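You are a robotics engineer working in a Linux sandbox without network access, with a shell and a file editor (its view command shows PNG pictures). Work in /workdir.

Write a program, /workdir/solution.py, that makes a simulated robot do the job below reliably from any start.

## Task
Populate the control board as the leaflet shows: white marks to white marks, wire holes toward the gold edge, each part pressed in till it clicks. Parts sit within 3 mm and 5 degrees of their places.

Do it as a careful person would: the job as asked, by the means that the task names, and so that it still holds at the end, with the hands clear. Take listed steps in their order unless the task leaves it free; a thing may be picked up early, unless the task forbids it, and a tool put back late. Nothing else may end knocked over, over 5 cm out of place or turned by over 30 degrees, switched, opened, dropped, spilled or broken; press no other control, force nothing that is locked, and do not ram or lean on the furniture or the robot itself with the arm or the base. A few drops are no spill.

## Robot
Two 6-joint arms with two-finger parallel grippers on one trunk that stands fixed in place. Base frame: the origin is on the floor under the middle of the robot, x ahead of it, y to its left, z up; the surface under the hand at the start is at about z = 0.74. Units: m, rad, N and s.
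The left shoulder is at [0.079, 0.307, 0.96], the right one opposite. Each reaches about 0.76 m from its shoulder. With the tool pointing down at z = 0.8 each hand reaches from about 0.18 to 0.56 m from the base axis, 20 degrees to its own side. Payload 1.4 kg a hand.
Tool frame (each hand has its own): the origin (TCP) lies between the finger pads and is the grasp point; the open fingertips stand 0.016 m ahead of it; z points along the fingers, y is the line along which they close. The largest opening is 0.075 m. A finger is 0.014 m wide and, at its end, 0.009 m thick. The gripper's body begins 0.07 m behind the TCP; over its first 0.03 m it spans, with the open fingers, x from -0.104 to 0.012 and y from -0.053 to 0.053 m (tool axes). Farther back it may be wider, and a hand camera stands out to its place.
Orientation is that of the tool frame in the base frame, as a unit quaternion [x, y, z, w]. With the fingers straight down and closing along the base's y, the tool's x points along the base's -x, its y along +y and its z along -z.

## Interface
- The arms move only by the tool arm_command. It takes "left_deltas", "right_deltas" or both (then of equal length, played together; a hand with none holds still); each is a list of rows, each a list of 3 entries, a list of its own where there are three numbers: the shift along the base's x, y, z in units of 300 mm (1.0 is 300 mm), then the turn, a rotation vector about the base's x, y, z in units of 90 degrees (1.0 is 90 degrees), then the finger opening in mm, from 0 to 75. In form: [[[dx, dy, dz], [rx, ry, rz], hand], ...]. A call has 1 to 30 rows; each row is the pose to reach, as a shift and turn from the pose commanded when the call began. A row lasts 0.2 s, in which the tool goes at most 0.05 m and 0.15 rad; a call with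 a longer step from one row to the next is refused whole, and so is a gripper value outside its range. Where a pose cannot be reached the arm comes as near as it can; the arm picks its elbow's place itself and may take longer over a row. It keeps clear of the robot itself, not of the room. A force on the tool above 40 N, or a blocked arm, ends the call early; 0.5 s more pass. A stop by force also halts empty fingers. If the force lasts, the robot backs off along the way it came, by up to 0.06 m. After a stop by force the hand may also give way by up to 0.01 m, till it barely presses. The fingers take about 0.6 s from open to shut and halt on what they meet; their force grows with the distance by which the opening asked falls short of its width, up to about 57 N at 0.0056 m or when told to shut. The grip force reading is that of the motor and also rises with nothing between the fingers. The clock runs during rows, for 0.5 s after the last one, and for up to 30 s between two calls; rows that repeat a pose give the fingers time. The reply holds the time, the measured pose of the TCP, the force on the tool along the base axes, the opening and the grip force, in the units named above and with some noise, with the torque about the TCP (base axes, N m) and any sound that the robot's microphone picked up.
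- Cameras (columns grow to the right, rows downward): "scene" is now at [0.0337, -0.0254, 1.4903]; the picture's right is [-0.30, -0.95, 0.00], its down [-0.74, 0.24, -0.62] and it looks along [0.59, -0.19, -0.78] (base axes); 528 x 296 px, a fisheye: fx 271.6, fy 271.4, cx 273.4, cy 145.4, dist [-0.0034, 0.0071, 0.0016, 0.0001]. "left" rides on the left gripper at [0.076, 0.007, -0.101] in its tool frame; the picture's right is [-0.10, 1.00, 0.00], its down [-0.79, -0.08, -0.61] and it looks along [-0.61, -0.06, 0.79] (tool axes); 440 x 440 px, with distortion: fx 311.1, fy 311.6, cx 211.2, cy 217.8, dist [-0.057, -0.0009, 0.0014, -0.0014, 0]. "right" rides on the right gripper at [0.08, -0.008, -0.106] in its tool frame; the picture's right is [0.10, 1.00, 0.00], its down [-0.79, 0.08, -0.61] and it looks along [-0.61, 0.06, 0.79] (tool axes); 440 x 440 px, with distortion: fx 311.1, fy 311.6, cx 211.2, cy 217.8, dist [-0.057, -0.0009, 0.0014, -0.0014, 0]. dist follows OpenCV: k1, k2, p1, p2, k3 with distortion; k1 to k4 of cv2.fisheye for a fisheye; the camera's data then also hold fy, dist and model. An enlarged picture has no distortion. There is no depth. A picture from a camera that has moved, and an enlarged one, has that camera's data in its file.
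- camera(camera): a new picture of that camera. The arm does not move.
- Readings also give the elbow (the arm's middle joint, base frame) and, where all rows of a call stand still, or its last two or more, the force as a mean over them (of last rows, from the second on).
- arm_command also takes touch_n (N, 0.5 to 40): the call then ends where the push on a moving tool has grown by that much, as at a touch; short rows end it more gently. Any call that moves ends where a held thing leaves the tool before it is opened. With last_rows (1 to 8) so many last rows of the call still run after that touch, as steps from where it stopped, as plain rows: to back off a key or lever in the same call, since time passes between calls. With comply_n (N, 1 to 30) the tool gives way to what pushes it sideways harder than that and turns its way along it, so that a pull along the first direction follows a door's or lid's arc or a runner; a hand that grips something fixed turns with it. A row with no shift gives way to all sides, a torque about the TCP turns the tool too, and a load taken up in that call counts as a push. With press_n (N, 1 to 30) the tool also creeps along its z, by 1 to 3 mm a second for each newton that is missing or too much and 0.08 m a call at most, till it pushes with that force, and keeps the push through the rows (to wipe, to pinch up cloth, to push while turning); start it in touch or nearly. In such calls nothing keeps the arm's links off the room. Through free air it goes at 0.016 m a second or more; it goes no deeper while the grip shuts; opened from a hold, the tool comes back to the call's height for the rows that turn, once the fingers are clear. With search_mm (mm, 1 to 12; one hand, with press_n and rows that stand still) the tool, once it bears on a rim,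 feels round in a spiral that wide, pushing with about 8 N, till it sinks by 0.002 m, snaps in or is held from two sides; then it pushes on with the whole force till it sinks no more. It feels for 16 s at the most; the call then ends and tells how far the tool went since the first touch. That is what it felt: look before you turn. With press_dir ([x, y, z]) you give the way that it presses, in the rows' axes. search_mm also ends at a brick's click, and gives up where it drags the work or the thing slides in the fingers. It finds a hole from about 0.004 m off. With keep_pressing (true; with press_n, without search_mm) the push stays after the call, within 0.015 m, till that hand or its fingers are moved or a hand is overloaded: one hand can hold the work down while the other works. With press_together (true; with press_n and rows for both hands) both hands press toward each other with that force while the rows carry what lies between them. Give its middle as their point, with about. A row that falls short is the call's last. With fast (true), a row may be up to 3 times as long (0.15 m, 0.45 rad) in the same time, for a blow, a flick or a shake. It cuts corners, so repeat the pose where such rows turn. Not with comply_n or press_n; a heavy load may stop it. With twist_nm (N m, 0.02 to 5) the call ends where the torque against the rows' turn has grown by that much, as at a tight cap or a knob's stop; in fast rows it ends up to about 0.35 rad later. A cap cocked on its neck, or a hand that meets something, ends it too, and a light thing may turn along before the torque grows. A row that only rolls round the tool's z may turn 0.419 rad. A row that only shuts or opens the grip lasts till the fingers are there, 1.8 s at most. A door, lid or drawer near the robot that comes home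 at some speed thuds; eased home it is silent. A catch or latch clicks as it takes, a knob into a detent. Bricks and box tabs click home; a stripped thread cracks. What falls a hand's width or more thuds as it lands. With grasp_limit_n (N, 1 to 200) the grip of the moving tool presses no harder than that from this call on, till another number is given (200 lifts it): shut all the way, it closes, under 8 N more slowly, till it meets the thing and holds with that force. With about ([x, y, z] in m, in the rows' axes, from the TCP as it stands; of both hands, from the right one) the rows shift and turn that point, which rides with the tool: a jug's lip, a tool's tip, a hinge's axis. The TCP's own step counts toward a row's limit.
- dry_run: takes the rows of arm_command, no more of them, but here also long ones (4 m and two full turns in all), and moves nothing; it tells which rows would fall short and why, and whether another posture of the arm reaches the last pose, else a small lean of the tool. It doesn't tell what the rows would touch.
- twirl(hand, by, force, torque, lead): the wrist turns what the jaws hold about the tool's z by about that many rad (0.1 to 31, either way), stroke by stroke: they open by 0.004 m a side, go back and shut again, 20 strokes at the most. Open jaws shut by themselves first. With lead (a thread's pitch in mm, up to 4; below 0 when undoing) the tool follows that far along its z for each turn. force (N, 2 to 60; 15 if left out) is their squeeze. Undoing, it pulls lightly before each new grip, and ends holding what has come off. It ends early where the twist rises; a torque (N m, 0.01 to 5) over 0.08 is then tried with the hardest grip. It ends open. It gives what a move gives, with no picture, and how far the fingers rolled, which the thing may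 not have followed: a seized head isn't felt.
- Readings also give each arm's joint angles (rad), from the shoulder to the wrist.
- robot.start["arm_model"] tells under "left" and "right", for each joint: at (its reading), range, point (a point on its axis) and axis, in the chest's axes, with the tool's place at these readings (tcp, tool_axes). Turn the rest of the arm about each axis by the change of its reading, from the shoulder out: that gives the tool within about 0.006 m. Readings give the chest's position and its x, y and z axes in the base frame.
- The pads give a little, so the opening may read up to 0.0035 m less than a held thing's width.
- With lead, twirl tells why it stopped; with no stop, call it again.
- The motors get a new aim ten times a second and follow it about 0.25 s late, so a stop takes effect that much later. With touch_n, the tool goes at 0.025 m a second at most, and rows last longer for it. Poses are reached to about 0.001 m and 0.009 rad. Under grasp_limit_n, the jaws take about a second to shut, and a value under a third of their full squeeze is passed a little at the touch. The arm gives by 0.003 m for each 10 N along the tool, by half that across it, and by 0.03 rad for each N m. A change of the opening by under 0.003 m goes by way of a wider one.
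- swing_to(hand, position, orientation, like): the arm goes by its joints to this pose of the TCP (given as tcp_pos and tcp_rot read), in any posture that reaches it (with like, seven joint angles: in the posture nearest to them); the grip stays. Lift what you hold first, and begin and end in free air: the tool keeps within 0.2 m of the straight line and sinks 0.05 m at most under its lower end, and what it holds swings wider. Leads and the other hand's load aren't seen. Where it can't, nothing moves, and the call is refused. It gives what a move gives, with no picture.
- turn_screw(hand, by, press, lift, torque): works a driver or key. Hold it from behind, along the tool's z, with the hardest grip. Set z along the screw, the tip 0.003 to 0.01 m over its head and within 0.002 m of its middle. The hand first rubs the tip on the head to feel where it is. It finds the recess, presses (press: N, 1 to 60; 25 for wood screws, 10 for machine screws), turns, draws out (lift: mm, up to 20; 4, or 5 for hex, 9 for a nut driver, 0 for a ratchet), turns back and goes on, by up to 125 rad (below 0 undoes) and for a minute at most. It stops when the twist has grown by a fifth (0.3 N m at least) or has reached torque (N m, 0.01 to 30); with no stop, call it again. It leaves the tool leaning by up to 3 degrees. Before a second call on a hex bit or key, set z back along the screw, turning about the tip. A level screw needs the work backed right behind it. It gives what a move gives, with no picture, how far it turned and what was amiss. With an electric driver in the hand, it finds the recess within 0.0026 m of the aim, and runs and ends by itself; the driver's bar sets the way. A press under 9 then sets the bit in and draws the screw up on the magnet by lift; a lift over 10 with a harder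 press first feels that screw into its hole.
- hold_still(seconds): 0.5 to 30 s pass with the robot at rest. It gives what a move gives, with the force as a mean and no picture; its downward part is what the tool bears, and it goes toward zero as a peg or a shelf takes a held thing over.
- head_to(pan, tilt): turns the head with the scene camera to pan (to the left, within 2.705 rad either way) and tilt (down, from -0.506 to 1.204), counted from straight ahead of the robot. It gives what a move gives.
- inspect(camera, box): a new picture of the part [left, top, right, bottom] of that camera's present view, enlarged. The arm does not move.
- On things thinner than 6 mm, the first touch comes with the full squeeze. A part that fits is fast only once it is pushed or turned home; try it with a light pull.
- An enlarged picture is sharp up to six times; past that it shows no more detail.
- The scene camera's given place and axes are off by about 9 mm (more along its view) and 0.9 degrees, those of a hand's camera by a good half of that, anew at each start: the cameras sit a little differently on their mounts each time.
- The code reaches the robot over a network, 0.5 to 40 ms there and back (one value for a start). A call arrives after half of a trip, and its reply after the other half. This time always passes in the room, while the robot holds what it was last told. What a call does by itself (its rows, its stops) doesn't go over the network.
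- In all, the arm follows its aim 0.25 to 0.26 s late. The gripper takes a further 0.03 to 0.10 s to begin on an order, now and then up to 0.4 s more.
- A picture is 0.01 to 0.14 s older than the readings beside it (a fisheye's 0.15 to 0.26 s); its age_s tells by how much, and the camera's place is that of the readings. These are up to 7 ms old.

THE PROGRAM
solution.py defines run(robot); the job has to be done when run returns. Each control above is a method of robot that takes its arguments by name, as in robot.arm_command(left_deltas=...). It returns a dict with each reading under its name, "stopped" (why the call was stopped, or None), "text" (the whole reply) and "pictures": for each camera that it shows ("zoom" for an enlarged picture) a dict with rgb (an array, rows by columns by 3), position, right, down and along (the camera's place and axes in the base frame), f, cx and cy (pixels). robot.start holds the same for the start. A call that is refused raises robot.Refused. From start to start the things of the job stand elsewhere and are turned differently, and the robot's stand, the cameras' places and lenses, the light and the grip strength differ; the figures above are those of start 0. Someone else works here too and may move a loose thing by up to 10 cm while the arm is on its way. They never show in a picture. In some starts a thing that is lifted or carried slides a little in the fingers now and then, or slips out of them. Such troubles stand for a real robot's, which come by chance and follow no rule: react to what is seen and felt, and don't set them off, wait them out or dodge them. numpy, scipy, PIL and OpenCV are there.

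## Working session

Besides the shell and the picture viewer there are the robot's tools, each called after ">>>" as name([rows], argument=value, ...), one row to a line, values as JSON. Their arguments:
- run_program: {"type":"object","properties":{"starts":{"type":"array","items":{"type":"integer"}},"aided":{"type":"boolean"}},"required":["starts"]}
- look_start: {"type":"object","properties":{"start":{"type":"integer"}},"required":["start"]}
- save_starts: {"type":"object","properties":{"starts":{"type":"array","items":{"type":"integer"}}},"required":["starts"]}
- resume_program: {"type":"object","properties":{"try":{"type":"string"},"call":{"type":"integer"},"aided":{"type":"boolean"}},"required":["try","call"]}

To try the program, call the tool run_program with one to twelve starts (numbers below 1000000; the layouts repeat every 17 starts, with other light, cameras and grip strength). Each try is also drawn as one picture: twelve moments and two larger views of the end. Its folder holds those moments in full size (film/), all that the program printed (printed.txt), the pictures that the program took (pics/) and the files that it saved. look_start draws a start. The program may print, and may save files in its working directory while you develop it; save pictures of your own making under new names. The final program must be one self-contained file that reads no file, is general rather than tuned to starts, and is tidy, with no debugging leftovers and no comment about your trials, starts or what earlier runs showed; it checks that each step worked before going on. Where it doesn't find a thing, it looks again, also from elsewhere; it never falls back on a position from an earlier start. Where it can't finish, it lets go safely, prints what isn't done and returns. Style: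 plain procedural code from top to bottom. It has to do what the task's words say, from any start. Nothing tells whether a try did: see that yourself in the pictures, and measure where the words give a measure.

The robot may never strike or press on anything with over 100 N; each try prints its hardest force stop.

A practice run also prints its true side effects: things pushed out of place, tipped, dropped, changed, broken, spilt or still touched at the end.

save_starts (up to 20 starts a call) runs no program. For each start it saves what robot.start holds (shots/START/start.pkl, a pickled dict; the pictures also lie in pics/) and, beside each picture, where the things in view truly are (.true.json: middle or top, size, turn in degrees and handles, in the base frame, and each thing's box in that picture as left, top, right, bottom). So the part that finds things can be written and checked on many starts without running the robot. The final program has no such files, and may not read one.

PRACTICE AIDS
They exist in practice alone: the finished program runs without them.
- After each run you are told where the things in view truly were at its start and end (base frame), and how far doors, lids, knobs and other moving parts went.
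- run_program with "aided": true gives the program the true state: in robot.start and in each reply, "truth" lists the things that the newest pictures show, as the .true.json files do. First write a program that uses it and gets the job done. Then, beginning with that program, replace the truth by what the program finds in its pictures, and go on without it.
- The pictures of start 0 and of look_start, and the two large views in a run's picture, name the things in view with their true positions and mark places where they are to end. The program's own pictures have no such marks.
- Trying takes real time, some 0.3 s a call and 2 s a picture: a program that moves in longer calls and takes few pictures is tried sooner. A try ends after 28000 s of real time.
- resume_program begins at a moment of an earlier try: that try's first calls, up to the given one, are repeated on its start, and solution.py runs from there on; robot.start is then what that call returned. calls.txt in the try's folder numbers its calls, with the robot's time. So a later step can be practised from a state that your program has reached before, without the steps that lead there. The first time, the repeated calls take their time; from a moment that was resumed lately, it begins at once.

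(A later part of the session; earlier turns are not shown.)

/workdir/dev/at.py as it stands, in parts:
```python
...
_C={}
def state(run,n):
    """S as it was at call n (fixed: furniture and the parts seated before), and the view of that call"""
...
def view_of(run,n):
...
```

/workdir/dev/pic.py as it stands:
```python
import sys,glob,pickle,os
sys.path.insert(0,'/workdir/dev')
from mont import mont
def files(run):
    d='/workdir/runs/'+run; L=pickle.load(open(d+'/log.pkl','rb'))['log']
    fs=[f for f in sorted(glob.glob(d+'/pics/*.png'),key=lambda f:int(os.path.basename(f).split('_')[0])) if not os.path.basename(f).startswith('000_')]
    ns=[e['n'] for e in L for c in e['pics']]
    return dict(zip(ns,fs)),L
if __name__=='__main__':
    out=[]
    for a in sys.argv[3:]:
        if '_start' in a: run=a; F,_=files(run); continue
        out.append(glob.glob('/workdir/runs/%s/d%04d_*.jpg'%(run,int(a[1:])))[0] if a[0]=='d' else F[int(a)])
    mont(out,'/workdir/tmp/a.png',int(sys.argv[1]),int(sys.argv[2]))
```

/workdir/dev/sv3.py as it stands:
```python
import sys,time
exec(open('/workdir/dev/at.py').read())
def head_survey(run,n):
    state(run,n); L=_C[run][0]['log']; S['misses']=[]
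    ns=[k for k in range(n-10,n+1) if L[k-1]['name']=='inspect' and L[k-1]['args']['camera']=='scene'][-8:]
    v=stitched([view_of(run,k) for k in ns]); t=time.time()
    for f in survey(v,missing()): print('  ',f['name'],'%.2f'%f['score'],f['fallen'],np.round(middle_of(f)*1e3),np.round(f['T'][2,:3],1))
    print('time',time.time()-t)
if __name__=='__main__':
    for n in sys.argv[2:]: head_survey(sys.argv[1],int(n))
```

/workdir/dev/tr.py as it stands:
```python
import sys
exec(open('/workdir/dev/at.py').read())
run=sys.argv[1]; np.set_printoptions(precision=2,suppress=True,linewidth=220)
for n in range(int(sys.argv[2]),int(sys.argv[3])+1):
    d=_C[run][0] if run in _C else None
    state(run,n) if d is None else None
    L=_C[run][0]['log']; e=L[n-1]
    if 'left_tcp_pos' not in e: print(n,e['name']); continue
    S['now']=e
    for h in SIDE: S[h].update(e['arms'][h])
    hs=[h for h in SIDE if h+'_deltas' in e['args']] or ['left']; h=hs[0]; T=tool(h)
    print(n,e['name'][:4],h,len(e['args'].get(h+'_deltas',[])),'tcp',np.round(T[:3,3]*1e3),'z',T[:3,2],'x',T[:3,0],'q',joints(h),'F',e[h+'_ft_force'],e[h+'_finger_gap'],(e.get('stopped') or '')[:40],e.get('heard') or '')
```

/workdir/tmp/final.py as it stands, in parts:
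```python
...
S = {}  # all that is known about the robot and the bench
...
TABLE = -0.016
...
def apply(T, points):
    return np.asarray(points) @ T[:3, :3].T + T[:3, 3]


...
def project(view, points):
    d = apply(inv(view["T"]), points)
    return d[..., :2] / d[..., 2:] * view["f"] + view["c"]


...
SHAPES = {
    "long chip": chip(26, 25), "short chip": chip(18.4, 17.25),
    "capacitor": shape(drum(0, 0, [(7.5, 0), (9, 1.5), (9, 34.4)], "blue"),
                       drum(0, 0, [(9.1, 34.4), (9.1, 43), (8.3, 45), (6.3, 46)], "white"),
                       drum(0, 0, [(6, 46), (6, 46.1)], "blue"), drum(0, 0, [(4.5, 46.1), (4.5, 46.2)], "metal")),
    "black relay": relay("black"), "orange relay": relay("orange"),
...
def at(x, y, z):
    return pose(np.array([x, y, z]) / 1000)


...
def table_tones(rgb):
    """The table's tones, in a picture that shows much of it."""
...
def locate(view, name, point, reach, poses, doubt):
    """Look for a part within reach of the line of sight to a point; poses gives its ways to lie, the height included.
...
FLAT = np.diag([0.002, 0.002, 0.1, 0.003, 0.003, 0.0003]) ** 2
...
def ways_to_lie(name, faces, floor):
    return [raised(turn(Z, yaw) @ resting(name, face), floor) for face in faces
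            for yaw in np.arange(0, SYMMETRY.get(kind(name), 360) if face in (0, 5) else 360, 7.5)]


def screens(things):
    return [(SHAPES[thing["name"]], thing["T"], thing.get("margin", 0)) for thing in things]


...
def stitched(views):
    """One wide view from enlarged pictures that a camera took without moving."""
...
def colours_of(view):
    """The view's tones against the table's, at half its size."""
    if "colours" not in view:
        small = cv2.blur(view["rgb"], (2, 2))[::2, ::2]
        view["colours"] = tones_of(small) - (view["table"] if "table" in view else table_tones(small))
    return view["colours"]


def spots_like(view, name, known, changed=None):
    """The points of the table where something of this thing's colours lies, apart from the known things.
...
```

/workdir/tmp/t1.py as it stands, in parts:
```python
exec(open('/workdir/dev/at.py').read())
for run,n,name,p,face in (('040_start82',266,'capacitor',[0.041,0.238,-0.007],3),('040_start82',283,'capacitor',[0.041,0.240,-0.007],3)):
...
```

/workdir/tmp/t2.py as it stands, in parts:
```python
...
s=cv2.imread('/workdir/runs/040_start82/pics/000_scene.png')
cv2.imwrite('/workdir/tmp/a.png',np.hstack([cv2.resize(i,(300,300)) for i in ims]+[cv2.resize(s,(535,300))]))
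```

>>> run_program(starts=[94,95,96,97,98,99,100,101,102,103,104,105])

```text
start 94: the program ran to its end; ended at 1008 s after 642 calls; force stops 0; side effects: none; picture: runs/041_start94/film.png
truly, at the start (base frame, m): long chip middle [0.387, 0.157, 0.745], turned -21.0 degrees; short chip middle [0.399, 0.252, 0.745], turned -105.0 degrees; round blue capacitor middle [0.53, -0.31, 0.767], turned -144.0 degrees; round blue capacitor middle [0.53, -0.36, 0.767], turned -144.0 degrees; black plug-in relay middle [0.665, 0.052, 0.755], turned -22.0 degrees; orange plug-in relay middle [0.545, 0.346, 0.755], turned 144.0 degrees; orange plug-in relay middle [0.542, 0.191, 0.755], turned 106.0 degrees; black plug-in relay middle [0.457, 0.236, 0.755], turned 93.0 degrees; red plug-in fuse middle [0.49, -0.23, 0.743], turned 45.0 degrees; yellow plug-in fuse middle [0.451, -0.291, 0.745], turned 123.0 degrees; purple plug-in fuse middle [0.419, -0.431, 0.743], turned 126.0 degrees; green terminal plug middle [0.378, -0.204, 0.751], turned -161.0 degrees; white spacer middle [0.517, 0.149, 0.754], turned 65.0 degrees; display module middle [0.628, 0.245, 0.745], turned -84.0 degrees
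truly, at the end (base frame, m): short chip middle [0.49, -0.052, 0.762], turned -89.0 degrees; round blue capacitor middle [0.438, 0.058, 0.767], turned -90.0 degrees; round blue capacitor middle [0.438, -0.07, 0.767], turned -90.0 degrees; round blue capacitor middle [0.438, -0.006, 0.767], turned -90.0 degrees; black plug-in relay middle [0.548, -0.068, 0.772], turned 90.0 degrees; orange plug-in relay middle [0.548, 0.025, 0.772], turned 90.0 degrees; orange plug-in relay middle [0.547, -0.022, 0.772], turned 90.0 degrees; black plug-in relay middle [0.547, 0.07, 0.772], turned 90.0 degrees; red plug-in fuse middle [0.478, -0.129, 0.767], turned 90.0 degrees; yellow plug-in fuse middle [0.451, -0.129, 0.767], turned 90.0 degrees; green terminal plug middle [0.556, -0.125, 0.768], turned -90.0 degrees; grey terminal plug middle [0.516, -0.125, 0.767], turned -90.0 degrees; white spacer middle [0.49, 0.08, 0.77], turned -99.0 degrees; display module middle [0.49, 0.038, 0.783], turned 90.0 degrees

start 95: the program ran to its end; ended at 1021 s after 653 calls; force stops 0; side effects: none; picture: runs/041_start95/film.png
truly, at the start (base frame, m): long chip middle [0.42, 0.369, 0.745], turned 167.0 degrees; round blue capacitor middle [0.48, -0.16, 0.767], turned -144.0 degrees; round blue capacitor middle [0.48, -0.21, 0.767], turned -144.0 degrees; round blue capacitor middle [0.48, -0.26, 0.767], turned -144.0 degrees; black plug-in relay middle [0.543, 0.367, 0.755], turned 35.0 degrees; orange plug-in relay middle [0.32, 0.144, 0.755], turned 29.0 degrees; orange plug-in relay middle [0.574, 0.068, 0.755], turned -37.0 degrees; black plug-in relay middle [0.46, 0.311, 0.755], turned 154.0 degrees; red plug-in fuse middle [0.338, -0.246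, 0.743], turned 157.0 degrees; yellow plug-in fuse middle [0.544, -0.166, 0.743], turned 15.0 degrees; green terminal plug middle [0.343, -0.316, 0.751], turned 101.0 degrees; grey terminal plug middle [0.648, -0.076, 0.751], turned -85.0 degrees; white spacer middle [0.553, -0.086, 0.754], turned -7.0 degrees; white spacer middle [0.59, -0.046, 0.754], turned -18.0 degrees; display module middle [0.575, 0.214, 0.745], turned 61.0 degrees; control board middle [0.44, 0.07, 0.763], turned -90.0 degrees
truly, at the end (base frame, m): short chip middle [0.44, 0.048, 0.762], turned -90.0 degrees; round blue capacitor middle [0.388, 0.094, 0.766], turned -90.0 degrees; round blue capacitor middle [0.388, 0.03, 0.767], turned -90.0 degrees; round blue capacitor middle [0.388, 0.158, 0.767], turned -90.0 degrees; black plug-in relay middle [0.497, 0.032, 0.772], turned 90.0 degrees; orange plug-in relay middle [0.498, 0.124, 0.772], turned -90.0 degrees; orange plug-in relay middle [0.498, 0.078, 0.772], turned -90.0 degrees; black plug-in relay middle [0.497, 0.17, 0.772], turned 90.0 degrees; green terminal plug middle [0.506, -0.026, 0.768], turned -90.0 degrees; white spacer middle [0.44, 0.18, 0.77], turned -51.0 degrees; white spacer middle [0.44, 0.096, 0.77], turned -4.0 degrees; display module middle [0.44, 0.138, 0.783], turned -90.0 degrees

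start 96: the program ran to its end; ended at 1028 s after 648 calls; force stops 0; side effects: none; picture: runs/041_start96/film.png
truly, at the start (base frame, m): long chip middle [0.268, 0.201, 0.745], turned 104.0 degrees; short chip middle [0.28, 0.27, 0.745], turned -79.0 degrees; round blue capacitor middle [0.38, -0.21, 0.767], turned -144.0 degrees; round blue capacitor middle [0.38, -0.26, 0.767], turned -144.0 degrees; round blue capacitor middle [0.38, -0.31, 0.767], turned -144.0 degrees; black plug-in relay middle [0.344, 0.378, 0.755], turned -21.0 degrees; orange plug-in relay middle [0.317, 0.432, 0.755], turned -5.0 degrees; orange plug-in relay middle [0.574, 0.266, 0.755], turned -5.0 degrees; black plug-in relay middle [0.338, 0.3, 0.755], turned 179.0 degrees; red plug-in fuse middle [0.437, -0.364, 0.743], turned -27.0 degrees; yellow plug-in fuse middle [0.484, -0.01, 0.743], turned -8.0 degrees; purple plug-in fuse middle [0.537, -0.075, 0.743], turned 175.0 degrees; green terminal plug middle [0.228, -0.171, 0.751], turned -165.0 degrees; grey terminal plug middle [0.53, -0.241, 0.751], turned -9.0 degrees; white spacer middle [0.547, 0.076, 0.754], turned -113.0 degrees; white spacer middle [0.383, 0.216, 0.754], turned -28.0 degrees
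truly, at the end (base frame, m): long chip middle [0.34, 0.089, 0.762], turned -90.0 degrees; short chip middle [0.34, -0.001, 0.761], turned -90.0 degrees; round blue capacitor middle [0.288, 0.108, 0.767], turned -90.0 degrees; round blue capacitor middle [0.288, -0.019, 0.766], turned -90.0 degrees; round blue capacitor middle [0.288, 0.044, 0.767], turned -90.0 degrees; black plug-in relay middle [0.398, -0.017, 0.772], turned -90.0 degrees; orange plug-in relay middle [0.398, 0.074, 0.772], turned -90.0 degrees; orange plug-in relay middle [0.398, 0.028, 0.772], turned -90.0 degrees; black plug-in relay middle [0.398, 0.121, 0.772], turned 90.0 degrees; yellow plug-in fuse middle [0.301, -0.078, 0.767], turned 90.0 degrees; green terminal plug middle [0.406, -0.075, 0.768], turned -90.0 degrees; grey terminal plug middle [0.366, -0.075, 0.767], turned -90.0 degrees; white spacer middle [0.34, 0.046, 0.77], turned -69.0 degrees; white spacer middle [0.34, 0.13, 0.77], turned 3.0 degrees; display module middle [0.34, 0.088, 0.783], turned 90.0 degrees

start 97: the program ran to its end; ended at 1026 s after 660 calls; force stops 0; side effects: none; picture: runs/041_start97/film.png
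truly, at the start (base frame, m): long chip middle [0.517, 0.082, 0.745], turned 54.0 degrees; short chip middle [0.425, 0.175, 0.745], turned -149.0 degrees; round blue capacitor middle [0.38, -0.31, 0.767], turned -144.0 degrees; round blue capacitor middle [0.38, -0.36, 0.767], turned -144.0 degrees; round blue capacitor middle [0.38, -0.41, 0.767], turned -144.0 degrees; black plug-in relay middle [0.445, 0.331, 0.755], turned 88.0 degrees; orange plug-in relay middle [0.589, 0.247, 0.755], turned -50.0 degrees; orange plug-in relay middle [0.42, 0.248, 0.755], turned 68.0 degrees; black plug-in relay middle [0.354, 0.209, 0.755], turned 95.0 degrees; yellow plug-in fuse middle [0.398, -0.256, 0.743], turned -45.0 degrees; green terminal plug middle [0.478, -0.432, 0.751], turned 119.0 degrees; grey terminal plug middle [0.22, -0.439, 0.751], turned -163.0 degrees; white spacer middle [0.461, -0.27, 0.754], turned 90.0 degrees; white spacer middle [0.482, -0.202, 0.754], turned -92.0 degrees; display module middle [0.262, 0.098, 0.745], turned 8.0 degrees; control board middle [0.34, -0.08, 0.763], turned -90.0 degrees
truly, at the end (base frame, m): short chip middle [0.34, -0.102, 0.761], turned -90.0 degrees; round blue capacitor middle [0.288, 0.007, 0.767], turned -90.0 degrees; round blue capacitor middle [0.288, -0.056, 0.767], turned -90.0 degrees; round blue capacitor middle [0.288, -0.12, 0.768], turned -90.0 degrees; black plug-in relay middle [0.397, 0.02, 0.772], turned 90.0 degrees; orange plug-in relay middle [0.398, -0.072, 0.772], turned -90.0 degrees; orange plug-in relay middle [0.398, -0.026, 0.772], turned 89.0 degrees; black plug-in relay middle [0.398, -0.118, 0.772], turned 90.0 degrees; yellow plug-in fuse middle [0.301, -0.179, 0.767],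 turned 90.0 degrees; green terminal plug middle [0.406, -0.176, 0.768], turned -90.0 degrees; grey terminal plug middle [0.366, -0.176, 0.768], turned -90.0 degrees; white spacer middle [0.34, 0.03, 0.77], turned -180.0 degrees; white spacer middle [0.34, -0.054, 0.77], turned -32.0 degrees; display module middle [0.34, -0.012, 0.783], turned -90.0 degrees

start 98: the program ran to its end; ended at 1162 s after 715 calls; force stops 0; side effects: none; picture: runs/041_start98/film.png
truly, at the start (base frame, m): long chip middle [0.323, 0.312, 0.745], turned 54.0 degrees; short chip middle [0.313, 0.431, 0.745], turned 53.0 degrees; round blue capacitor middle [0.43, -0.11, 0.767], turned -144.0 degrees; round blue capacitor middle [0.43, -0.16, 0.767], turned -144.0 degrees; round blue capacitor middle [0.43, -0.21, 0.767], turned -144.0 degrees; black plug-in relay middle [0.455, 0.488, 0.755], turned 19.0 degrees; orange plug-in relay middle [0.572, 0.291, 0.755], turned -82.0 degrees; orange plug-in relay middle [0.562, 0.175, 0.755], turned 151.0 degrees; black plug-in relay middle [0.271, 0.298, 0.755], turned -73.0 degrees; red plug-in fuse middle [0.605, -0.178, 0.743], turned 22.0 degrees; yellow plug-in fuse middle [0.505, 0.144, 0.743], turned -115.0 degrees; purple plug-in fuse middle [0.588, 0.065, 0.743], turned -110.0 degrees; green terminal plug middle [0.488, -0.053, 0.751], turned -1.0 degrees; grey terminal plug middle [0.373, -0.126, 0.751], turned -108.0 degrees; white spacer middle [0.566, 0.111, 0.754], turned -15.0 degrees; white spacer middle [0.255, -0.011, 0.754], turned 147.0 degrees
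truly, at the end (base frame, m): long chip middle [0.39, 0.187, 0.762], turned -90.0 degrees; short chip middle [0.39, 0.097, 0.763], turned -90.0 degrees; round blue capacitor middle [0.338, 0.079, 0.767], turned -90.0 degrees; round blue capacitor middle [0.338, 0.143, 0.767], turned -90.0 degrees; round blue capacitor middle [0.338, 0.207, 0.767], turned -90.0 degrees; black plug-in relay middle [0.447, 0.22, 0.772], turned 90.0 degrees; orange plug-in relay middle [0.448, 0.127, 0.772], turned 90.0 degrees; orange plug-in relay middle [0.448, 0.174, 0.772], turned -90.0 degrees; black plug-in relay middle [0.448, 0.082, 0.772], turned -90.0 degrees; red plug-in fuse middle [0.378, 0.021, 0.767], turned 90.0 degrees; yellow plug-in fuse middle [0.351, 0.021, 0.767], turned 90.0 degrees; purple plug-in fuse middle [0.324, 0.021, 0.767], turned 90.0 degrees; green terminal plug middle [0.456, 0.023, 0.768], turned -90.0 degrees; grey terminal plug middle [0.416, 0.024, 0.768], turned -90.0 degrees; white spacer middle [0.39, 0.146, 0.77], turned 30.0 degrees; white spacer middle [0.39, 0.23, 0.77], turned 11.0 degrees

start 99: the program ran to its end; ended at 1590 s after 707 calls; force stops 0; side effects: none; picture: runs/041_start99/film.png
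truly, at the start (base frame, m): long chip middle [0.42, 0.341, 0.745], turned 2.0 degrees; short chip middle [0.436, 0.121, 0.745], turned 116.0 degrees; round blue capacitor middle [0.43, -0.31, 0.767], turned -144.0 degrees; round blue capacitor middle [0.43, -0.36, 0.767], turned -144.0 degrees; round blue capacitor middle [0.43, -0.41, 0.767], turned -144.0 degrees; black plug-in relay middle [0.29, 0.194, 0.755], turned 44.0 degrees; orange plug-in relay middle [0.322, 0.099, 0.755], turned 109.0 degrees; orange plug-in relay middle [0.407, 0.249, 0.755], turned 54.0 degrees; black plug-in relay middle [0.276, -0.01, 0.755], turned 81.0 degrees; red plug-in fuse middle [0.516, -0.249, 0.743], turned -53.0 degrees; yellow plug-in fuse middle [0.614, -0.08, 0.743], turned 148.0 degrees; purple plug-in fuse middle [0.564, -0.436, 0.743], turned 24.0 degrees; green terminal plug middle [0.472, -0.275, 0.751], turned -91.0 degrees; grey terminal plug middle [0.552, -0.086, 0.751], turned 42.0 degrees; white spacer middle [0.267, 0.097, 0.754], turned 105.0 degrees; white spacer middle [0.434, -0.248, 0.754], turned 126.0 degrees
truly, at the end (base frame, m): long chip middle [0.39, -0.012, 0.761], turned -90.0 degrees; short chip middle [0.39, -0.102, 0.762], turned -90.0 degrees; round blue capacitor middle [0.338, -0.12, 0.767], turned -90.0 degrees; round blue capacitor middle [0.338, -0.057, 0.767], turned -90.0 degrees; round blue capacitor middle [0.338, 0.008, 0.768], turned -90.0 degrees; black plug-in relay middle [0.447, 0.019, 0.772], turned 90.0 degrees; orange plug-in relay middle [0.448, -0.027, 0.772], turned 90.0 degrees; orange plug-in relay middle [0.448, -0.072, 0.772], turned 90.0 degrees; black plug-in relay middle [0.276, -0.01, 0.755], turned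 81.0 degrees; red plug-in fuse middle [0.516, -0.249, 0.743], turned -53.0 degrees; yellow plug-in fuse middle [0.614, -0.08, 0.743], turned 148.0 degrees; green terminal plug middle [0.472, -0.275, 0.751], turned -91.0 degrees; grey terminal plug middle [0.552, -0.086, 0.751], turned 42.0 degrees; white spacer middle [0.434, -0.248, 0.754], turned 126.0 degrees; display module middle [0.298, 0.283, 0.745], turned -103.0 degrees
FAILED black relay
Not done: the black relay is not seated at K4.
Not done: the red fuse is not seated at 10 A.
Not done: the yellow fuse is not seated at 20 A.
Not done: the purple fuse is not seated at 3 A.
Not done: the grey plug is not seated at J4.
Not done: the green plug is not seated at J6.
Not done: the spacer is not seated at left pin.
Not done: the spacer is not seated at right pin.
Not done: the display is not seated at right pin.

start 100: the program ran to its end; ended at 1126 s after 690 calls; force stops 0; side effects: none; picture: runs/041_start100/film.png
truly, at the start (base frame, m): long chip middle [0.583, 0.354, 0.745], turned 23.0 degrees; short chip middle [0.608, 0.123, 0.745], turned 47.0 degrees; round blue capacitor middle [0.48, -0.26, 0.767], turned -144.0 degrees; round blue capacitor middle [0.48, -0.31, 0.767], turned -144.0 degrees; round blue capacitor middle [0.48, -0.36, 0.767], turned -144.0 degrees; black plug-in relay middle [0.399, 0.451, 0.755], turned 42.0 degrees; orange plug-in relay middle [0.558, 0.255, 0.755], turned 62.0 degrees; orange plug-in relay middle [0.349, 0.349, 0.755], turned 85.0 degrees; black plug-in relay middle [0.316, 0.108, 0.755], turned -66.0 degrees; green terminal plug middle [0.672, -0.101, 0.751], turned 124.0 degrees; grey terminal plug middle [0.306, -0.348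, 0.751], turned -21.0 degrees; white spacer middle [0.484, 0.144, 0.754], turned -144.0 degrees; display module middle [0.419, 0.261, 0.745], turned 172.0 degrees
truly, at the end (base frame, m): short chip middle [0.44, -0.052, 0.762], turned -90.0 degrees; round blue capacitor middle [0.388, -0.071, 0.767], turned -90.0 degrees; round blue capacitor middle [0.388, -0.007, 0.767], turned -90.0 degrees; round blue capacitor middle [0.388, 0.058, 0.767], turned -90.0 degrees; black plug-in relay middle [0.497, -0.068, 0.772], turned 89.0 degrees; orange plug-in relay middle [0.498, 0.024, 0.772], turned 90.0 degrees; orange plug-in relay middle [0.498, -0.022, 0.772], turned -90.0 degrees; black plug-in relay middle [0.498, 0.07, 0.772], turned -90.0 degrees; red plug-in fuse middle [0.428, -0.129, 0.767], turned 90.0 degrees; yellow plug-in fuse middle [0.401, -0.13, 0.767], turned 90.0 degrees; purple plug-in fuse middle [0.374, -0.129, 0.767], turned 90.0 degrees; green terminal plug middle [0.506, -0.126, 0.768], turned -90.0 degrees; grey terminal plug middle [0.466, -0.126, 0.768], turned -90.0 degrees; white spacer middle [0.44, 0.08, 0.77], turned 81.0 degrees; white spacer middle [0.44, -0.004, 0.77], turned 110.0 degrees; display module middle [0.44, 0.038, 0.783], turned 90.0 degrees

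start 101: the program ran to its end; ended at 1328 s after 825 calls; force stops 0; side effects: none; picture: runs/041_start101/film.png
truly, at the start (base frame, m): long chip middle [0.51, 0.385, 0.745], turned 7.0 degrees; short chip middle [0.393, 0.3, 0.745], turned 124.0 degrees; round blue capacitor middle [0.48, -0.26, 0.767], turned -144.0 degrees; round blue capacitor middle [0.48, -0.31, 0.767], turned -144.0 degrees; round blue capacitor middle [0.48, -0.36, 0.767], turned -144.0 degrees; black plug-in relay middle [0.634, 0.058, 0.755], turned 178.0 degrees; orange plug-in relay middle [0.396, 0.155, 0.755], turned -179.0 degrees; orange plug-in relay middle [0.402, 0.226, 0.755], turned -76.0 degrees; black plug-in relay middle [0.415, 0.363, 0.755], turned -62.0 degrees; red plug-in fuse middle [0.647, -0.375, 0.743], turned 43.0 degrees; yellow plug-in fuse middle [0.604, 0.008, 0.743], turned 76.0 degrees; purple plug-in fuse middle [0.483, -0.409, 0.743], turned -56.0 degrees; green terminal plug middle [0.64, -0.174, 0.751], turned 115.0 degrees; grey terminal plug middle [0.571, -0.203, 0.751], turned -105.0 degrees; white spacer middle [0.53, -0.21, 0.754], turned -62.0 degrees; white spacer middle [0.57, 0.064, 0.754], turned 57.0 degrees
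truly, at the end (base frame, m): short chip middle [0.44, -0.051, 0.761], turned -90.0 degrees; round blue capacitor middle [0.388, 0.058, 0.767], turned -90.0 degrees; round blue capacitor middle [0.388, -0.07, 0.766], turned -90.0 degrees; round blue capacitor middle [0.388, -0.006, 0.767], turned -90.0 degrees; black plug-in relay middle [0.498, -0.067, 0.772], turned 89.0 degrees; orange plug-in relay middle [0.497, 0.024, 0.772], turned -90.0 degrees; orange plug-in relay middle [0.498, -0.021, 0.772], turned -90.0 degrees; black plug-in relay middle [0.498, 0.071, 0.772], turned -90.0 degrees; yellow plug-in fuse middle [0.401, -0.128, 0.767], turned 90.0 degrees; green terminal plug middle [0.506, -0.126, 0.768], turned -90.0 degrees; grey terminal plug middle [0.466, -0.125, 0.767], turned -90.0 degrees; white spacer middle [0.44, 0.08, 0.77], turned 58.0 degrees; white spacer middle [0.44, -0.004, 0.77], turned 12.0 degrees; display module middle [0.44, 0.038, 0.783], turned -90.0 degrees

start 102: the program ran to its end; ended at 1051 s after 638 calls; force stops 0; side effects: none; picture: runs/041_start102/film.png
truly, at the start (base frame, m): long chip middle [0.458, 0.138, 0.745], turned -133.0 degrees; short chip middle [0.516, 0.279, 0.745], turned 51.0 degrees; round blue capacitor middle [0.43, -0.26, 0.767], turned -144.0 degrees; round blue capacitor middle [0.43, -0.31, 0.767], turned -144.0 degrees; round blue capacitor middle [0.43, -0.36, 0.767], turned -144.0 degrees; black plug-in relay middle [0.598, 0.236, 0.755], turned 19.0 degrees; orange plug-in relay middle [0.397, 0.422, 0.755], turned -130.0 degrees; orange plug-in relay middle [0.551, 0.113, 0.755], turned -134.0 degrees; black plug-in relay middle [0.273, 0.051,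 0.755], turned -54.0 degrees; red plug-in fuse middle [0.354, -0.254, 0.743], turned -169.0 degrees; yellow plug-in fuse middle [0.279, -0.006, 0.743], turned -101.0 degrees; purple plug-in fuse middle [0.277, -0.253, 0.743], turned -62.0 degrees; green terminal plug middle [0.371, -0.435, 0.751], turned -12.0 degrees; grey terminal plug middle [0.556, -0.238, 0.751], turned -143.0 degrees; white spacer middle [0.35, -0.214, 0.754], turned -135.0 degrees; display module middle [0.421, 0.218, 0.745], turned 164.0 degrees
truly, at the end (base frame, m): long chip middle [0.39, 0.038, 0.762], turned -90.0 degrees; short chip middle [0.39, -0.052, 0.762], turned -90.0 degrees; round blue capacitor middle [0.338, 0.057, 0.767], turned -90.0 degrees; round blue capacitor middle [0.338, -0.071, 0.766], turned -90.0 degrees; round blue capacitor middle [0.338, -0.007, 0.767], turned -90.0 degrees; black plug-in relay middle [0.448, -0.068, 0.772], turned -90.0 degrees; orange plug-in relay middle [0.448, 0.024, 0.772], turned 90.0 degrees; orange plug-in relay middle [0.448, -0.023, 0.772], turned -91.0 degrees; black plug-in relay middle [0.448, 0.07, 0.772], turned 90.0 degrees; red plug-in fuse middle [0.378, -0.13, 0.767], turned 90.0 degrees; yellow plug-in fuse middle [0.351, -0.13, 0.767], turned 90.0 degrees; green terminal plug middle [0.456, -0.126, 0.768], turned -90.0 degrees; grey terminal plug middle [0.416, -0.126, 0.768], turned -90.0 degrees; white spacer middle [0.39, -0.004, 0.77], turned 166.0 degrees; white spacer middle [0.39, 0.08, 0.77], turned -32.0 degrees; display module middle [0.39, 0.038, 0.783], turned 90.0 degrees

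start 103: the program ran to its end; ended at 1130 s after 707 calls; force stops 1, the hardest at 40 N; side effects: none; picture: runs/041_start103/film.png
truly, at the start (base frame, m): long chip middle [0.53, 0.379, 0.745], turned -142.0 degrees; short chip middle [0.45, 0.243, 0.745], turned -149.0 degrees; round blue capacitor middle [0.48, -0.16, 0.767], turned -144.0 degrees; round blue capacitor middle [0.48, -0.21, 0.767], turned -144.0 degrees; round blue capacitor middle [0.48, -0.26, 0.767], turned -144.0 degrees; black plug-in relay middle [0.409, 0.305, 0.755], turned 15.0 degrees; orange plug-in relay middle [0.462, 0.311, 0.755], turned -162.0 degrees; orange plug-in relay middle [0.507, 0.222, 0.755], turned 20.0 degrees; black plug-in relay middle [0.552, 0.435, 0.755], turned -13.0 degrees; purple plug-in fuse middle [0.348, -0.392, 0.743], turned -151.0 degrees; green terminal plug middle [0.624, -0.228, 0.751], turned -125.0 degrees; grey terminal plug middle [0.604, -0.143, 0.751], turned 178.0 degrees; white spacer middle [0.481, 0.374, 0.754], turned -159.0 degrees; white spacer middle [0.602, 0.024, 0.754], turned -32.0 degrees; display module middle [0.603, 0.232, 0.745], turned 7.0 degrees
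truly, at the end (base frame, m): long chip middle [0.44, 0.138, 0.762], turned -90.0 degrees; short chip middle [0.44, 0.048, 0.762], turned -90.0 degrees; round blue capacitor middle [0.388, 0.158, 0.767], turned -90.0 degrees; round blue capacitor middle [0.388, 0.03, 0.767], turned -90.0 degrees; round blue capacitor middle [0.388, 0.094, 0.767], turned -90.0 degrees; black plug-in relay middle [0.497, 0.171, 0.772], turned 90.0 degrees; orange plug-in relay middle [0.498, 0.124, 0.772], turned 90.0 degrees; orange plug-in relay middle [0.498, 0.078, 0.772], turned -90.0 degrees; black plug-in relay middle [0.498, 0.032, 0.772], turned -89.0 degrees; yellow plug-in fuse middle [0.401, -0.029, 0.767], turned 90.0 degrees; green terminal plug middle [0.506, -0.026, 0.768], turned -90.0 degrees; grey terminal plug middle [0.466, -0.025, 0.767], turned -90.0 degrees; white spacer middle [0.44, 0.18, 0.77], turned 80.0 degrees; white spacer middle [0.44, 0.096, 0.77], turned -93.0 degrees; display module middle [0.44, 0.138, 0.783], turned -90.0 degrees

start 104: the program ran to its end; ended at 1213 s after 719 calls; force stops 0; side effects: none; picture: runs/041_start104/film.png
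truly, at the start (base frame, m): long chip middle [0.559, 0.241, 0.745], turned -89.0 degrees; short chip middle [0.263, 0.441, 0.745], turned -18.0 degrees; round blue capacitor middle [0.43, -0.21, 0.767], turned -144.0 degrees; round blue capacitor middle [0.43, -0.26, 0.767], turned -144.0 degrees; round blue capacitor middle [0.43, -0.31, 0.767], turned -144.0 degrees; black plug-in relay middle [0.412, 0.38, 0.755], turned 41.0 degrees; orange plug-in relay middle [0.279, 0.278, 0.755], turned 55.0 degrees; orange plug-in relay middle [0.664, 0.228, 0.755], turned -60.0 degrees; black plug-in relay middle [0.302, 0.366, 0.755], turned 34.0 degrees; red plug-in fuse middle [0.354, -0.16, 0.743], turned 97.0 degrees; yellow plug-in fuse middle [0.29, -0.169, 0.743], turned 77.0 degrees; green terminal plug middle [0.543, -0.138, 0.751], turned 105.0 degrees; grey terminal plug middle [0.442, -0.376, 0.751], turned 9.0 degrees; white spacer middle [0.574, -0.219, 0.754], turned -127.0 degrees; white spacer middle [0.522, 0.088, 0.754], turned 43.0 degrees; display module middle [0.382, 0.27, 0.745], turned 65.0 degrees
truly, at the end (base frame, m): short chip middle [0.39, -0.002, 0.762], turned -90.0 degrees; round blue capacitor middle [0.338, 0.107, 0.768], turned -90.0 degrees; round blue capacitor middle [0.338, -0.021, 0.767], turned -90.0 degrees; round blue capacitor middle [0.338, 0.043, 0.767], turned -90.0 degrees; black plug-in relay middle [0.448, 0.12, 0.772], turned 90.0 degrees; orange plug-in relay middle [0.448, 0.073, 0.772], turned 89.0 degrees; orange plug-in relay middle [0.448, 0.027, 0.772], turned -90.0 degrees; black plug-in relay middle [0.448, -0.019, 0.772], turned -90.0 degrees; red plug-in fuse middle [0.378, -0.079, 0.767], turned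 90.0 degrees; green terminal plug middle [0.456, -0.076, 0.768], turned -90.0 degrees; grey terminal plug middle [0.416, -0.077, 0.767], turned -90.0 degrees; white spacer middle [0.39, 0.046, 0.77], turned 53.0 degrees; white spacer middle [0.39, 0.13, 0.77], turned 43.0 degrees; display module middle [0.39, 0.088, 0.783], turned -90.0 degrees

start 105: the program ran to its end; ended at 1090 s after 690 calls; force stops 0; side effects: none; picture: runs/041_start105/film.png
truly, at the start (base frame, m): long chip middle [0.348, 0.223, 0.745], turned -39.0 degrees; short chip middle [0.349, 0.393, 0.745], turned 177.0 degrees; round blue capacitor middle [0.48, -0.21, 0.767], turned -144.0 degrees; round blue capacitor middle [0.48, -0.26, 0.767], turned -144.0 degrees; round blue capacitor middle [0.48, -0.31, 0.767], turned -144.0 degrees; black plug-in relay middle [0.662, 0.138, 0.755], turned 72.0 degrees; orange plug-in relay middle [0.52, 0.28, 0.755], turned 111.0 degrees; orange plug-in relay middle [0.583, 0.123, 0.755], turned 120.0 degrees; black plug-in relay middle [0.602, -0.048, 0.755], turned 1.0 degrees; red plug-in fuse middle [0.411, -0.413, 0.743], turned -173.0 degrees; yellow plug-in fuse middle [0.427, -0.175, 0.743], turned -98.0 degrees; purple plug-in fuse middle [0.349, -0.429, 0.743], turned -151.0 degrees; green terminal plug middle [0.64, -0.22, 0.751], turned 95.0 degrees; grey terminal plug middle [0.517, -0.369, 0.751], turned -47.0 degrees; white spacer middle [0.65, -0.153, 0.754], turned -93.0 degrees; white spacer middle [0.519, -0.165, 0.754], turned -106.0 degrees
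truly, at the end (base frame, m): long chip middle [0.44, 0.088, 0.762], turned -90.0 degrees; short chip middle [0.44, -0.002, 0.762], turned -90.0 degrees; round blue capacitor middle [0.388, -0.021, 0.767], turned -90.0 degrees; round blue capacitor middle [0.388, 0.043, 0.766], turned -90.0 degrees; round blue capacitor middle [0.388, 0.107, 0.767], turned -90.0 degrees; black plug-in relay middle [0.497, 0.12, 0.772], turned 91.0 degrees; orange plug-in relay middle [0.498, 0.073, 0.772], turned 90.0 degrees; orange plug-in relay middle [0.498, 0.028, 0.772], turned 90.0 degrees; black plug-in relay middle [0.498, -0.019, 0.772], turned 90.0 degrees; yellow plug-in fuse middle [0.401, -0.08, 0.767], turned 90.0 degrees; green terminal plug middle [0.506, -0.077, 0.768], turned -90.0 degrees; white spacer middle [0.44, 0.046, 0.77], turned -63.0 degrees; white spacer middle [0.44, 0.13, 0.77], turned -61.0 degrees; display module middle [0.44, 0.088, 0.783], turned -90.0 degrees
```

```bash
cd /workdir && python3 dev/sum.py 041 | cut -c1-260; awk '$1>=350' runs/041_start99/dbg.txt | grep -v -E "elsewhere|survey \[\]" | cut -c1-160 | head -40; grep -B6 -A3 "force on the tool" runs/041_start103/dbg.txt | cut -c1-170
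```

```text
041_start94 17 blarel@289:lowscore1 | 
041_start95 17 cap@106:wiggle1,slid1,thumb1 cap@163:wiggle1,thumb1 | 
041_start96 17 cap@168:wiggle1,slid1,lowscore1,thumb1 | 
041_start97 17 lonchi@60:wiggle1,thumb1 cap@214:wiggle1,slid1,thumb1 | 
041_start98 17 lonchi@60:wiggle1,thumb1 cap@123:slid1 yelfus@418:survey1,closer1 | 
041_start99 9 cap@219:wiggle1,thumb1 cap@313:wiggle1,thumb1 blarel@446:survey48,nosight4,closer6,elsewhere42,FAILED |  at J4.
Not done: the green plug is not seated at J6.
Not done: the spacer is not seated at left pin.
Not done: the spacer is not seated at right pin.
Not done: the display is not seated at right pin.
041_start100 17  | 
041_start101 17 lonchi@60:noclick1,LOST1,wiggle1,survey1,entered9,closer1 shochi@169:wiggle2,thumb1 blarel@433:slid1,lowscore1 | 
041_start102 17 yelfus@370:wiggle1 | 
041_start103 17 lonchi@59:wiggle1,thumb1 cap@127:wiggle1,thumb1 purfus@483:stop1,survey1,closer1 | 
041_start104 17 cap@118:wiggle1,thumb1 orarel@290:LOST1,wiggle1,survey1,nosight2,slid2,lowscore1,layover2,closer1 | 
041_start105 17 dis@637:survey1,closer1 | 
351 entered miss=[ 0.2 -0.3 11.8] tilt=-36.01
352 pressed force=5 miss=[ 5.2 -2.8 -5.6 -1.  -0.1  5.8] felt=[ 0.3 -0.4  4. ]
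353 pressed force=12 miss=[10.4 -3.1 -3.6 -1.2  1.4  0.4] felt=[ 0.5 -0.5 11.4]
354 eased miss=[ 2.  -6.3 -7.3 -0.6 -0.4  3.2] felt=[-0.7  1.9 -1. ]
357 wiggle travel=4.29
358 pressed force=5 miss=[ 5.7 -7.9 -5.3 -0.  -0.1  1.7] felt=[-0.7  1.   6.4]
359 pressed force=12 miss=[ 8.5 -5.6 -5.1 -1.3  0.2  0.6] felt=[ 0.7  0.5 13.7]
360 eased miss=[ -0.1 -10.1  -8.3  -0.5  -1.7   3.9] felt=[0.2 0.9 0.3]
367 stands score=0.79 miss=[-0.3  1.   1.2] turned=29.04
367 thumb cost=0.00 tilt=-0.00
371       ! snap None []
371 pressed force=5 miss=[-5.2 -0.5  2.5 -0.5 -0.7  0.5] felt=[-0.4  1.   7.1]
372 eased miss=[-7.   1.9  4.5 -0.5 -1.4  2.3] felt=[-1.8  3.  -0.1]
374 left clicked=True
374 ===== black relay
375 choice left cost=0.08 tilt=-5.05 width=28.00 at=[-100.1  273.9   -1.3]
378 seen black relay score=0.93 shift=[ 1.   1.3 -0.9] yaw=1.07
380 down miss=[-4.8 -0.1  3.2  0.2  0.5 -0.5] height=13.50 spare=10
381 shut gap=26.80 width=28.00
385 grasp score=0.78 change=[ 2.1 42.9 -1.8  0.7  0.   3.8]
389 entered miss=[ 0.6 -0.5  4.3] tilt=-7.46
390 pressed force=5 miss=[ 0.3 -5.7  3.9 -0.1  0.6  1.9] felt=[-0.2  0.   7.4]
391 pressed force=12 miss=[ 0.9 -4.9  3.9 -0.3  0.8 -2.5] felt=[-1.   1.7 11.8]
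392       ! snap None []
392 pressed force=19 miss=[ 2.6 -2.4  4.  -0.3  0.9 -5.2] felt=[-0.6  0.3 18. ]
393 eased miss=[-2.2 -9.7  1.9  1.  -0.  -0.7] felt=[ 1.8 -1.2  1.3]
395 left clicked=True
395 ===== orange relay
398 choice right cost=0.02 tilt=-5.02 width=28.00 at=[-68.3 178.9  -1.3]
402 seen orange relay score=0.96 shift=[0.9 3.1 0.5] yaw=-0.13
408 down miss=[ 2.9 -2.7  4.1 -0.   2.5  2.2] height=13.50 spare=10
409 down again miss=[-0.2 -2.6 -4.1  0.7 -0.3 -0.9]
410 shut gap=26.80 width=28.00
414 grasp score=0.83 change=[ -5.7 -34.2 -10.2  -0.8  -0.1  -2.8]
418 entered miss=[ 0.6 -0.6  6. ] tilt=-3.04
419 pressed force=5 miss=[-0.4 -2.3  2.5  0.5 -0.   3.5] felt=[-2.8 -2.   5.3]
420       ! snap None []
420 pressed force=12 miss=[ 0.3 -3.1  0.5  0.5 -0.  -2.1] felt=[ 0.  -0.2 12.6]
421 eased miss=[ 4.  -5.2  2.6  0.6  0.4  0.9] felt=[-0.4  0.6 -0.4]
423 left clicked=True
481 eased miss=[-2.9  2.8 -4.  -1.4 -0.8  1.2] felt=[-1.6  0.3  2.4]
483 left clicked=True
483 ===== purple fuse
486 choice right cost=4.00 tilt=-0.00 width=19.00 at=[ -93.  -463.2  -13.2]
489 seen purple fuse score=0.92 shift=[-1.2 -1.5 -0.4] yaw=-0.67
491 down miss=[ 2.7 -2.7  1.4  0.4 -0.5  2.1] height=0.60 spare=10
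492       ! None stopped in row 1 (right hand): the force on the tool passed its limit at 40 N (the readings are from after the stop); the commanded pose is now the measu
492 shut gap=22.70 width=19.00
503 survey []
509 closer purple fuse score=0.92 at=[ -91.1 -462.6  -13.2] up=[-1.  0.  0.] fallen=False
```

```bash
cd /workdir && awk '$1>=446' runs/041_start99/dbg.txt | cut -c1-160 | head -24; awk '$1>=446' runs/041_start99/dbg.txt | grep -E "closer|choice"| cut -c1-160; head -12 runs/041_start99/dbg.txt | cut -c1-200; ls runs/041_start99/*.jpg | tail -7; python3 dev/tr.py 041_start103 489 493
```

```text
446 left clicked=True
446 ===== black relay
446 no choice 0
456    fallen black relay score=0.63 share=1.00 at=[37.5 26.2 25.6]
456    fallen black relay score=0.67 share=1.00 at=[34.6 93.2 28.8]
456    fallen black relay score=0.72 share=0.72 at=[ 43.  107.5  44.3]
456    fallen black relay score=0.45 share=0.72 at=[-66.2 -21.9  34.1]
456    fallen black relay score=0.43 share=0.50 at=[-78.2  16.7  22.1]
456    fallen black relay score=0.42 share=0.67 at=[-65.6  67.3  33.2]
456 survey [('black relay', 0.62)]
464 closer black relay score=0.49 at=[41.  86.1 43.3] up=[0.1 0.6 0.8] fallen=True
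464    fallen black relay score=0.63 share=1.00 at=[37.5 26.2 25.6]
464    fallen black relay score=0.67 share=1.00 at=[34.6 93.2 28.8]
464    fallen black relay score=0.72 share=0.72 at=[ 43.  107.5  44.3]
464    fallen black relay score=0.45 share=0.72 at=[-66.2 -21.9  34.1]
464    fallen black relay score=0.43 share=0.50 at=[-78.2  16.7  22.1]
464    fallen black relay score=0.42 share=0.67 at=[-65.6  67.3  33.2]
464 survey [('black relay', 0.62)]
472 closer black relay score=0.56 at=[ 38.5 106.9  31.8] up=[-0.1  0.1  1. ] fallen=True
472    fallen black relay score=0.63 share=1.00 at=[37.5 26.2 25.6]
472    fallen black relay score=0.67 share=1.00 at=[34.6 93.2 28.8]
472    fallen black relay score=0.72 share=0.72 at=[ 43.  107.5  44.3]
472    fallen black relay score=0.45 share=0.72 at=[-66.2 -21.9  34.1]
472    fallen black relay score=0.43 share=0.50 at=[-78.2  16.7  22.1]
446 no choice 0
464 closer black relay score=0.49 at=[41.  86.1 43.3] up=[0.1 0.6 0.8] fallen=True
472 closer black relay score=0.56 at=[ 38.5 106.9  31.8] up=[-0.1  0.1  1. ] fallen=True
480 closer black relay score=0.37 at=[55.7 29.4 39.6] up=[ 0.  -0.4  0.9] fallen=True
572 no choice 0
594 closer black relay score=0.51 at=[60.9 80.4 41.6] up=[0. 0. 1.] fallen=True
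604 closer black relay score=0.55 at=[43.7 86.4 42.9] up=[0. 0. 1.] fallen=True
613 closer black relay score=0.39 at=[55.9 34.5 44. ] up=[ 0.  -0.4  0.9] fallen=True
706 no choice 0
38 learnt left n=10 fit=[ -6.8   0.7   5.8  24.9 -35.8 -23.1   0.5  -0.4   0.7  -4.8   2.3  12.7   9.3  -6.2   5.   10.    3.6  -2.5] table=[518.8  -4.9 -12.2]
62 learnt right n=10 fit=[  4.6   9.   10.3  46.3  15.7   6.   -3.7  -7.9   0.4   3.4  -0.6   3.3   2.9 -16.7   7.1  12.6   0.5  -1.1] table=[507.3  -5.  -12.6]
67 survey []
67 elsewhere at=[-70.   0. -16.] missing=['black relay']
74 survey []
74 elsewhere at=[ 70.   0. -16.] missing=['black relay']
78 board ok=False
80 survey []
80 elsewhere at=[ -70. -140.  -16.] missing=['black relay']
85 survey []
85 elsewhere at=[-70. 140. -16.] missing=['black relay']
90 board ok=False
runs/041_start99/d0436_grasp.jpg
runs/041_start99/d0464_closer.jpg
runs/041_start99/d0472_closer.jpg
runs/041_start99/d0480_closer.jpg
runs/041_start99/d0594_closer.jpg
runs/041_start99/d0604_closer.jpg
runs/041_start99/d0613_closer.jpg
489 inspect
490 arm_ right 4 tcp [ -98. -457.    8.] z [ 0.  0. -1.] x [-0.48  0.88 -0.  ] q [-0.37  0.61  1.98  0.65  1.54  0.66] F [-2.0, 0.1, 1.0] 0.0296  
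491 arm_ right 4 tcp [ -98. -458.    2.] z [ 0.  0. -1.] x [-0.48  0.88  0.  ] q [-0.37  0.63  1.98  0.63  1.54  0.65] F [-1.9, 0.4, 4.6] 0.0292  
492 arm_ right 1 tcp [ -96. -456.    2.] z [ 0.01  0.01 -1.  ] x [-0.48  0.88  0.  ] q [-0.37  0.63  1.98  0.63  1.54  0.66] F [1.0, -0.3, -0.2] 0.0227 stopped in row 1 (right hand): the force 
493 arm_ right 1 tcp [ -97. -457.    2.] z [ 0.01  0.01 -1.  ] x [-0.48  0.88  0.  ] q [-0.37  0.63  1.98  0.63  1.54  0.65] F [0.1, -0.6, -0.6] 0.0326  
```

```bash
cd /workdir && cat > tmp/t7.py <<'E'
exec(open('/workdir/dev/at.py').read())
run='041_start99'; state(run,60)
L=_C[run][0]['log']; P=np.array([-0.114,0.070,-0.001])
ims=[]
for n,e in enumerate(L[:130],1):
    if e['name']=='inspect':
        state(run,n); v=view_of(run,n); u=project(v,P)
        if (u>30).all() and (u<410).all() and (n<15 or n>62):
            im=v['rgb'][...,::-1].copy(); cv2.circle(im,tuple(np.int32(u).tolist()),3,(0,0,255),-1); cv2.putText(im,str(n),(5,20),0,0.7,(0,0,255)); ims.append(cv2.resize(im,(440,440)))
print(len(ims)); cv2.imwrite('/workdir/tmp/a.png',np.hstack(ims[:4]))
E
python3 tmp/t7.py; cat dev/sv4.py
```

```text
2
import sys
__name__='x'
exec(open('/workdir/dev/sv3.py').read())
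def dbg(*a,**k): pass
for run in sorted(glob.glob('/workdir/runs/'+sys.argv[1])):
    run=os.path.basename(run); state(run,14); L=_C[run][0]['log']; S['misses']=[]; S.pop('heights')
    ns=[e['n'] for e in L[:20] if e['name']=='inspect' and e['args']['camera']=='scene'][-8:]
    v=stitched([view_of(run,k) for k in ns]); S['fixed']=[t for t in S['fixed'] if 'rack' not in t['name']]
    S['fixed']+=survey(v,["capacitor rack", "fuse rack"]); S['steps']=list(JOB)
    F=survey(v,missing()); S['loose']=F
    print(run,len(S['fixed']),len(F),missing(),[(f['name'],round(float(f['score']),2)) for f in F if f['score']<0.8],flush=True)
```

View /workdir/tmp/a.png

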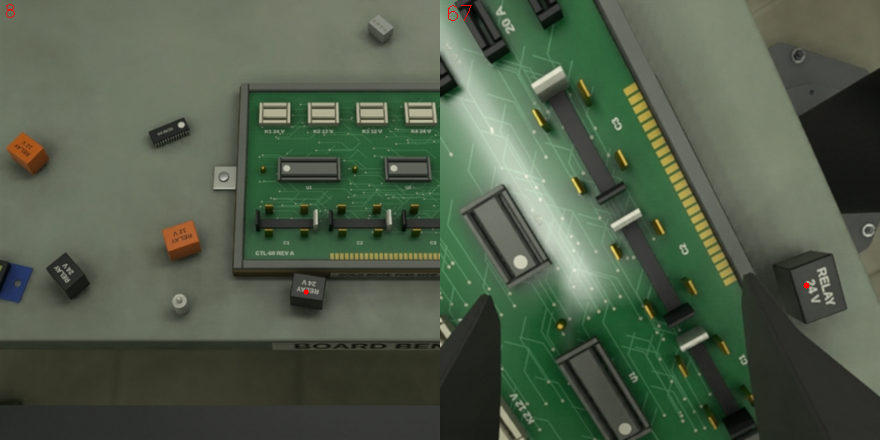

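```bash
cd /workdir && cat > tmp/t8.py <<'E'
import sys
exec(open('/workdir/dev/at.py').read())
for run in sys.argv[1:]:
    state(run,14); L=_C[run][0]['log']; S['misses']=[]; S.pop('heights')
    ns=[e['n'] for e in L[:20] if e['name']=='inspect' and e['args']['camera']=='scene'][-8:]
    v=stitched([view_of(run,k) for k in ns]); v['screens']=screens(S['fixed'])
    name='black relay'; P=np.array([-0.114,0.070,-0.001])
    print(run,table_tones(v['rgb']))
    for p in spots_like(v,name,S['fixed']):
        s,T=locate(v,name,p,0.018,ways_to_lie(name,[0],TABLE),FLAT); print('  ',np.round(p*1e3),round(float(s),2),np.round(apply(T,SHAPES[name]['middle'])*1e3))
    s,T=locate(v,name,P,0.018,ways_to_lie(name,[0],TABLE),FLAT); print(' direct',s,apply(T,SHAPES[name]['middle'])*1e3)
    u=np.int32(project(v,P)/2); print(colours_of(v)[u[1]+6,u[0]-5:u[0]+5].mean(0))
E
python3 tmp/t8.py 041_start99 040_start82 039_start65
```

```text
041_start99 [ 4.756  -0.057  -0.1249]
   [102. 622.  -8.] 0.51 [104. 608.  -1.]
   [ -25. -606.   -8.] 0.41 [ -35. -602.   -1.]
   [  20. -606.   -8.] 0.4 [   4. -605.   -1.]
   [-135. -605.   -8.] 0.4 [-132. -603.   -1.]
   [-107.  271.   -8.] 0.87 [-100.  274.   -1.]
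   [ 270. -606.   -8.] 0.35 [ 250. -604.   -1.]
   [ 213. -606.   -8.] 0.35 [ 200. -604.   -1.]
   [-123.   72.   -8.] 0.56 [-122.   69.   -1.]
   [ 26. 417.  -8.] 0.51 [ 16. 417.  -1.]
   [ 381. -606.   -8.] 0.37 [ 369. -604.   -1.]
   [ 42. 200.  -8.] 0.54 [ 43. 204.  -1.]
   [  73. -195.   -8.] 0.55 [  79. -194.   -1.]
   [-106.  348.   -8.] 0.5 [-99. 345.  -1.]
   [-101.  374.   -8.] 0.48 [-92. 367.  -1.]
 direct 0.5705376390052559 [-122.4214   69.2301   -1.269 ]
[-1.0486  0.0043  0.0265]
040_start82 [ 4.8602 -0.0581 -0.111 ]
   [104. 621.  -8.] 0.52 [101. 609.  -1.]
   [ -26. -604.   -8.] 0.34 [ -33. -603.   -1.]
   [-105. -603.   -8.] 0.35 [ -94. -603.   -1.]
   [-103.  269.   -8.] 0.91 [-99. 275.  -1.]
   [-132. -603.   -8.] 0.21 [-117. -601.   -1.]
   [  19. -603.   -8.] 0.32 [   4. -603.   -1.]
   [ 27. 418.  -8.] 0.53 [ 17. 418.  -1.]
   [-119.   71.   -8.] 0.77 [-112.   70.   -1.]
   [ 278. -604.   -8.] 0.3 [ 254. -603.   -1.]
   [ 252. -604.   -8.] 0.31 [ 253. -604.   -1.]
   [ 217. -605.   -8.] 0.29 [ 221. -603.   -1.]
   [ 381. -604.   -8.] 0.32 [ 379. -599.   -1.]
   [ 43. 201.  -8.] 0.52 [ 48. 198.  -1.]
   [  76. -193.   -8.] 0.55 [  81. -194.   -1.]
 direct 0.7662470517854516 [-112.3116   69.886    -1.2937]
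[-1.0276  0.0016  0.0114]
039_start65 [ 5.1121 -0.0678 -0.0843]
   [ 96. 623.  -8.] 0.5 [100. 608.  -1.]
   [-135. -605.   -8.] 0.21 [-147. -598.   -1.]
   [ -26. -605.   -8.] 0.41 [ -33. -602.   -1.]
   [  20. -605.   -8.] 0.4 [  -1. -604.   -1.]
   [-106.  271.   -8.] 0.86 [-100.  274.   -1.]
   [ 260. -607.   -8.] 0.36 [ 250. -603.   -1.]
   [ 212. -607.   -8.] 0.37 [ 200. -604.   -1.]
   [ 380. -607.   -8.] 0.39 [ 375. -603.   -1.]
   [ 142. -604.   -8.] 0.37 [ 116. -603.   -1.]
   [ 26. 418.  -8.] 0.5 [ 16. 417.  -1.]
   [-124.   71.   -8.] 0.73 [-114.   69.   -1.]
   [ 41. 202.  -8.] 0.54 [ 43. 204.  -1.]
   [  74. -193.   -8.] 0.57 [  79. -194.   -1.]
   [ 16. 610.  -8.] 0.1 [ 22. 605.  -1.]
 direct 0.7327082909090692 [-113.8099   69.3344   -1.2789]
[-1.1244 -0.0016  0.0124]
```

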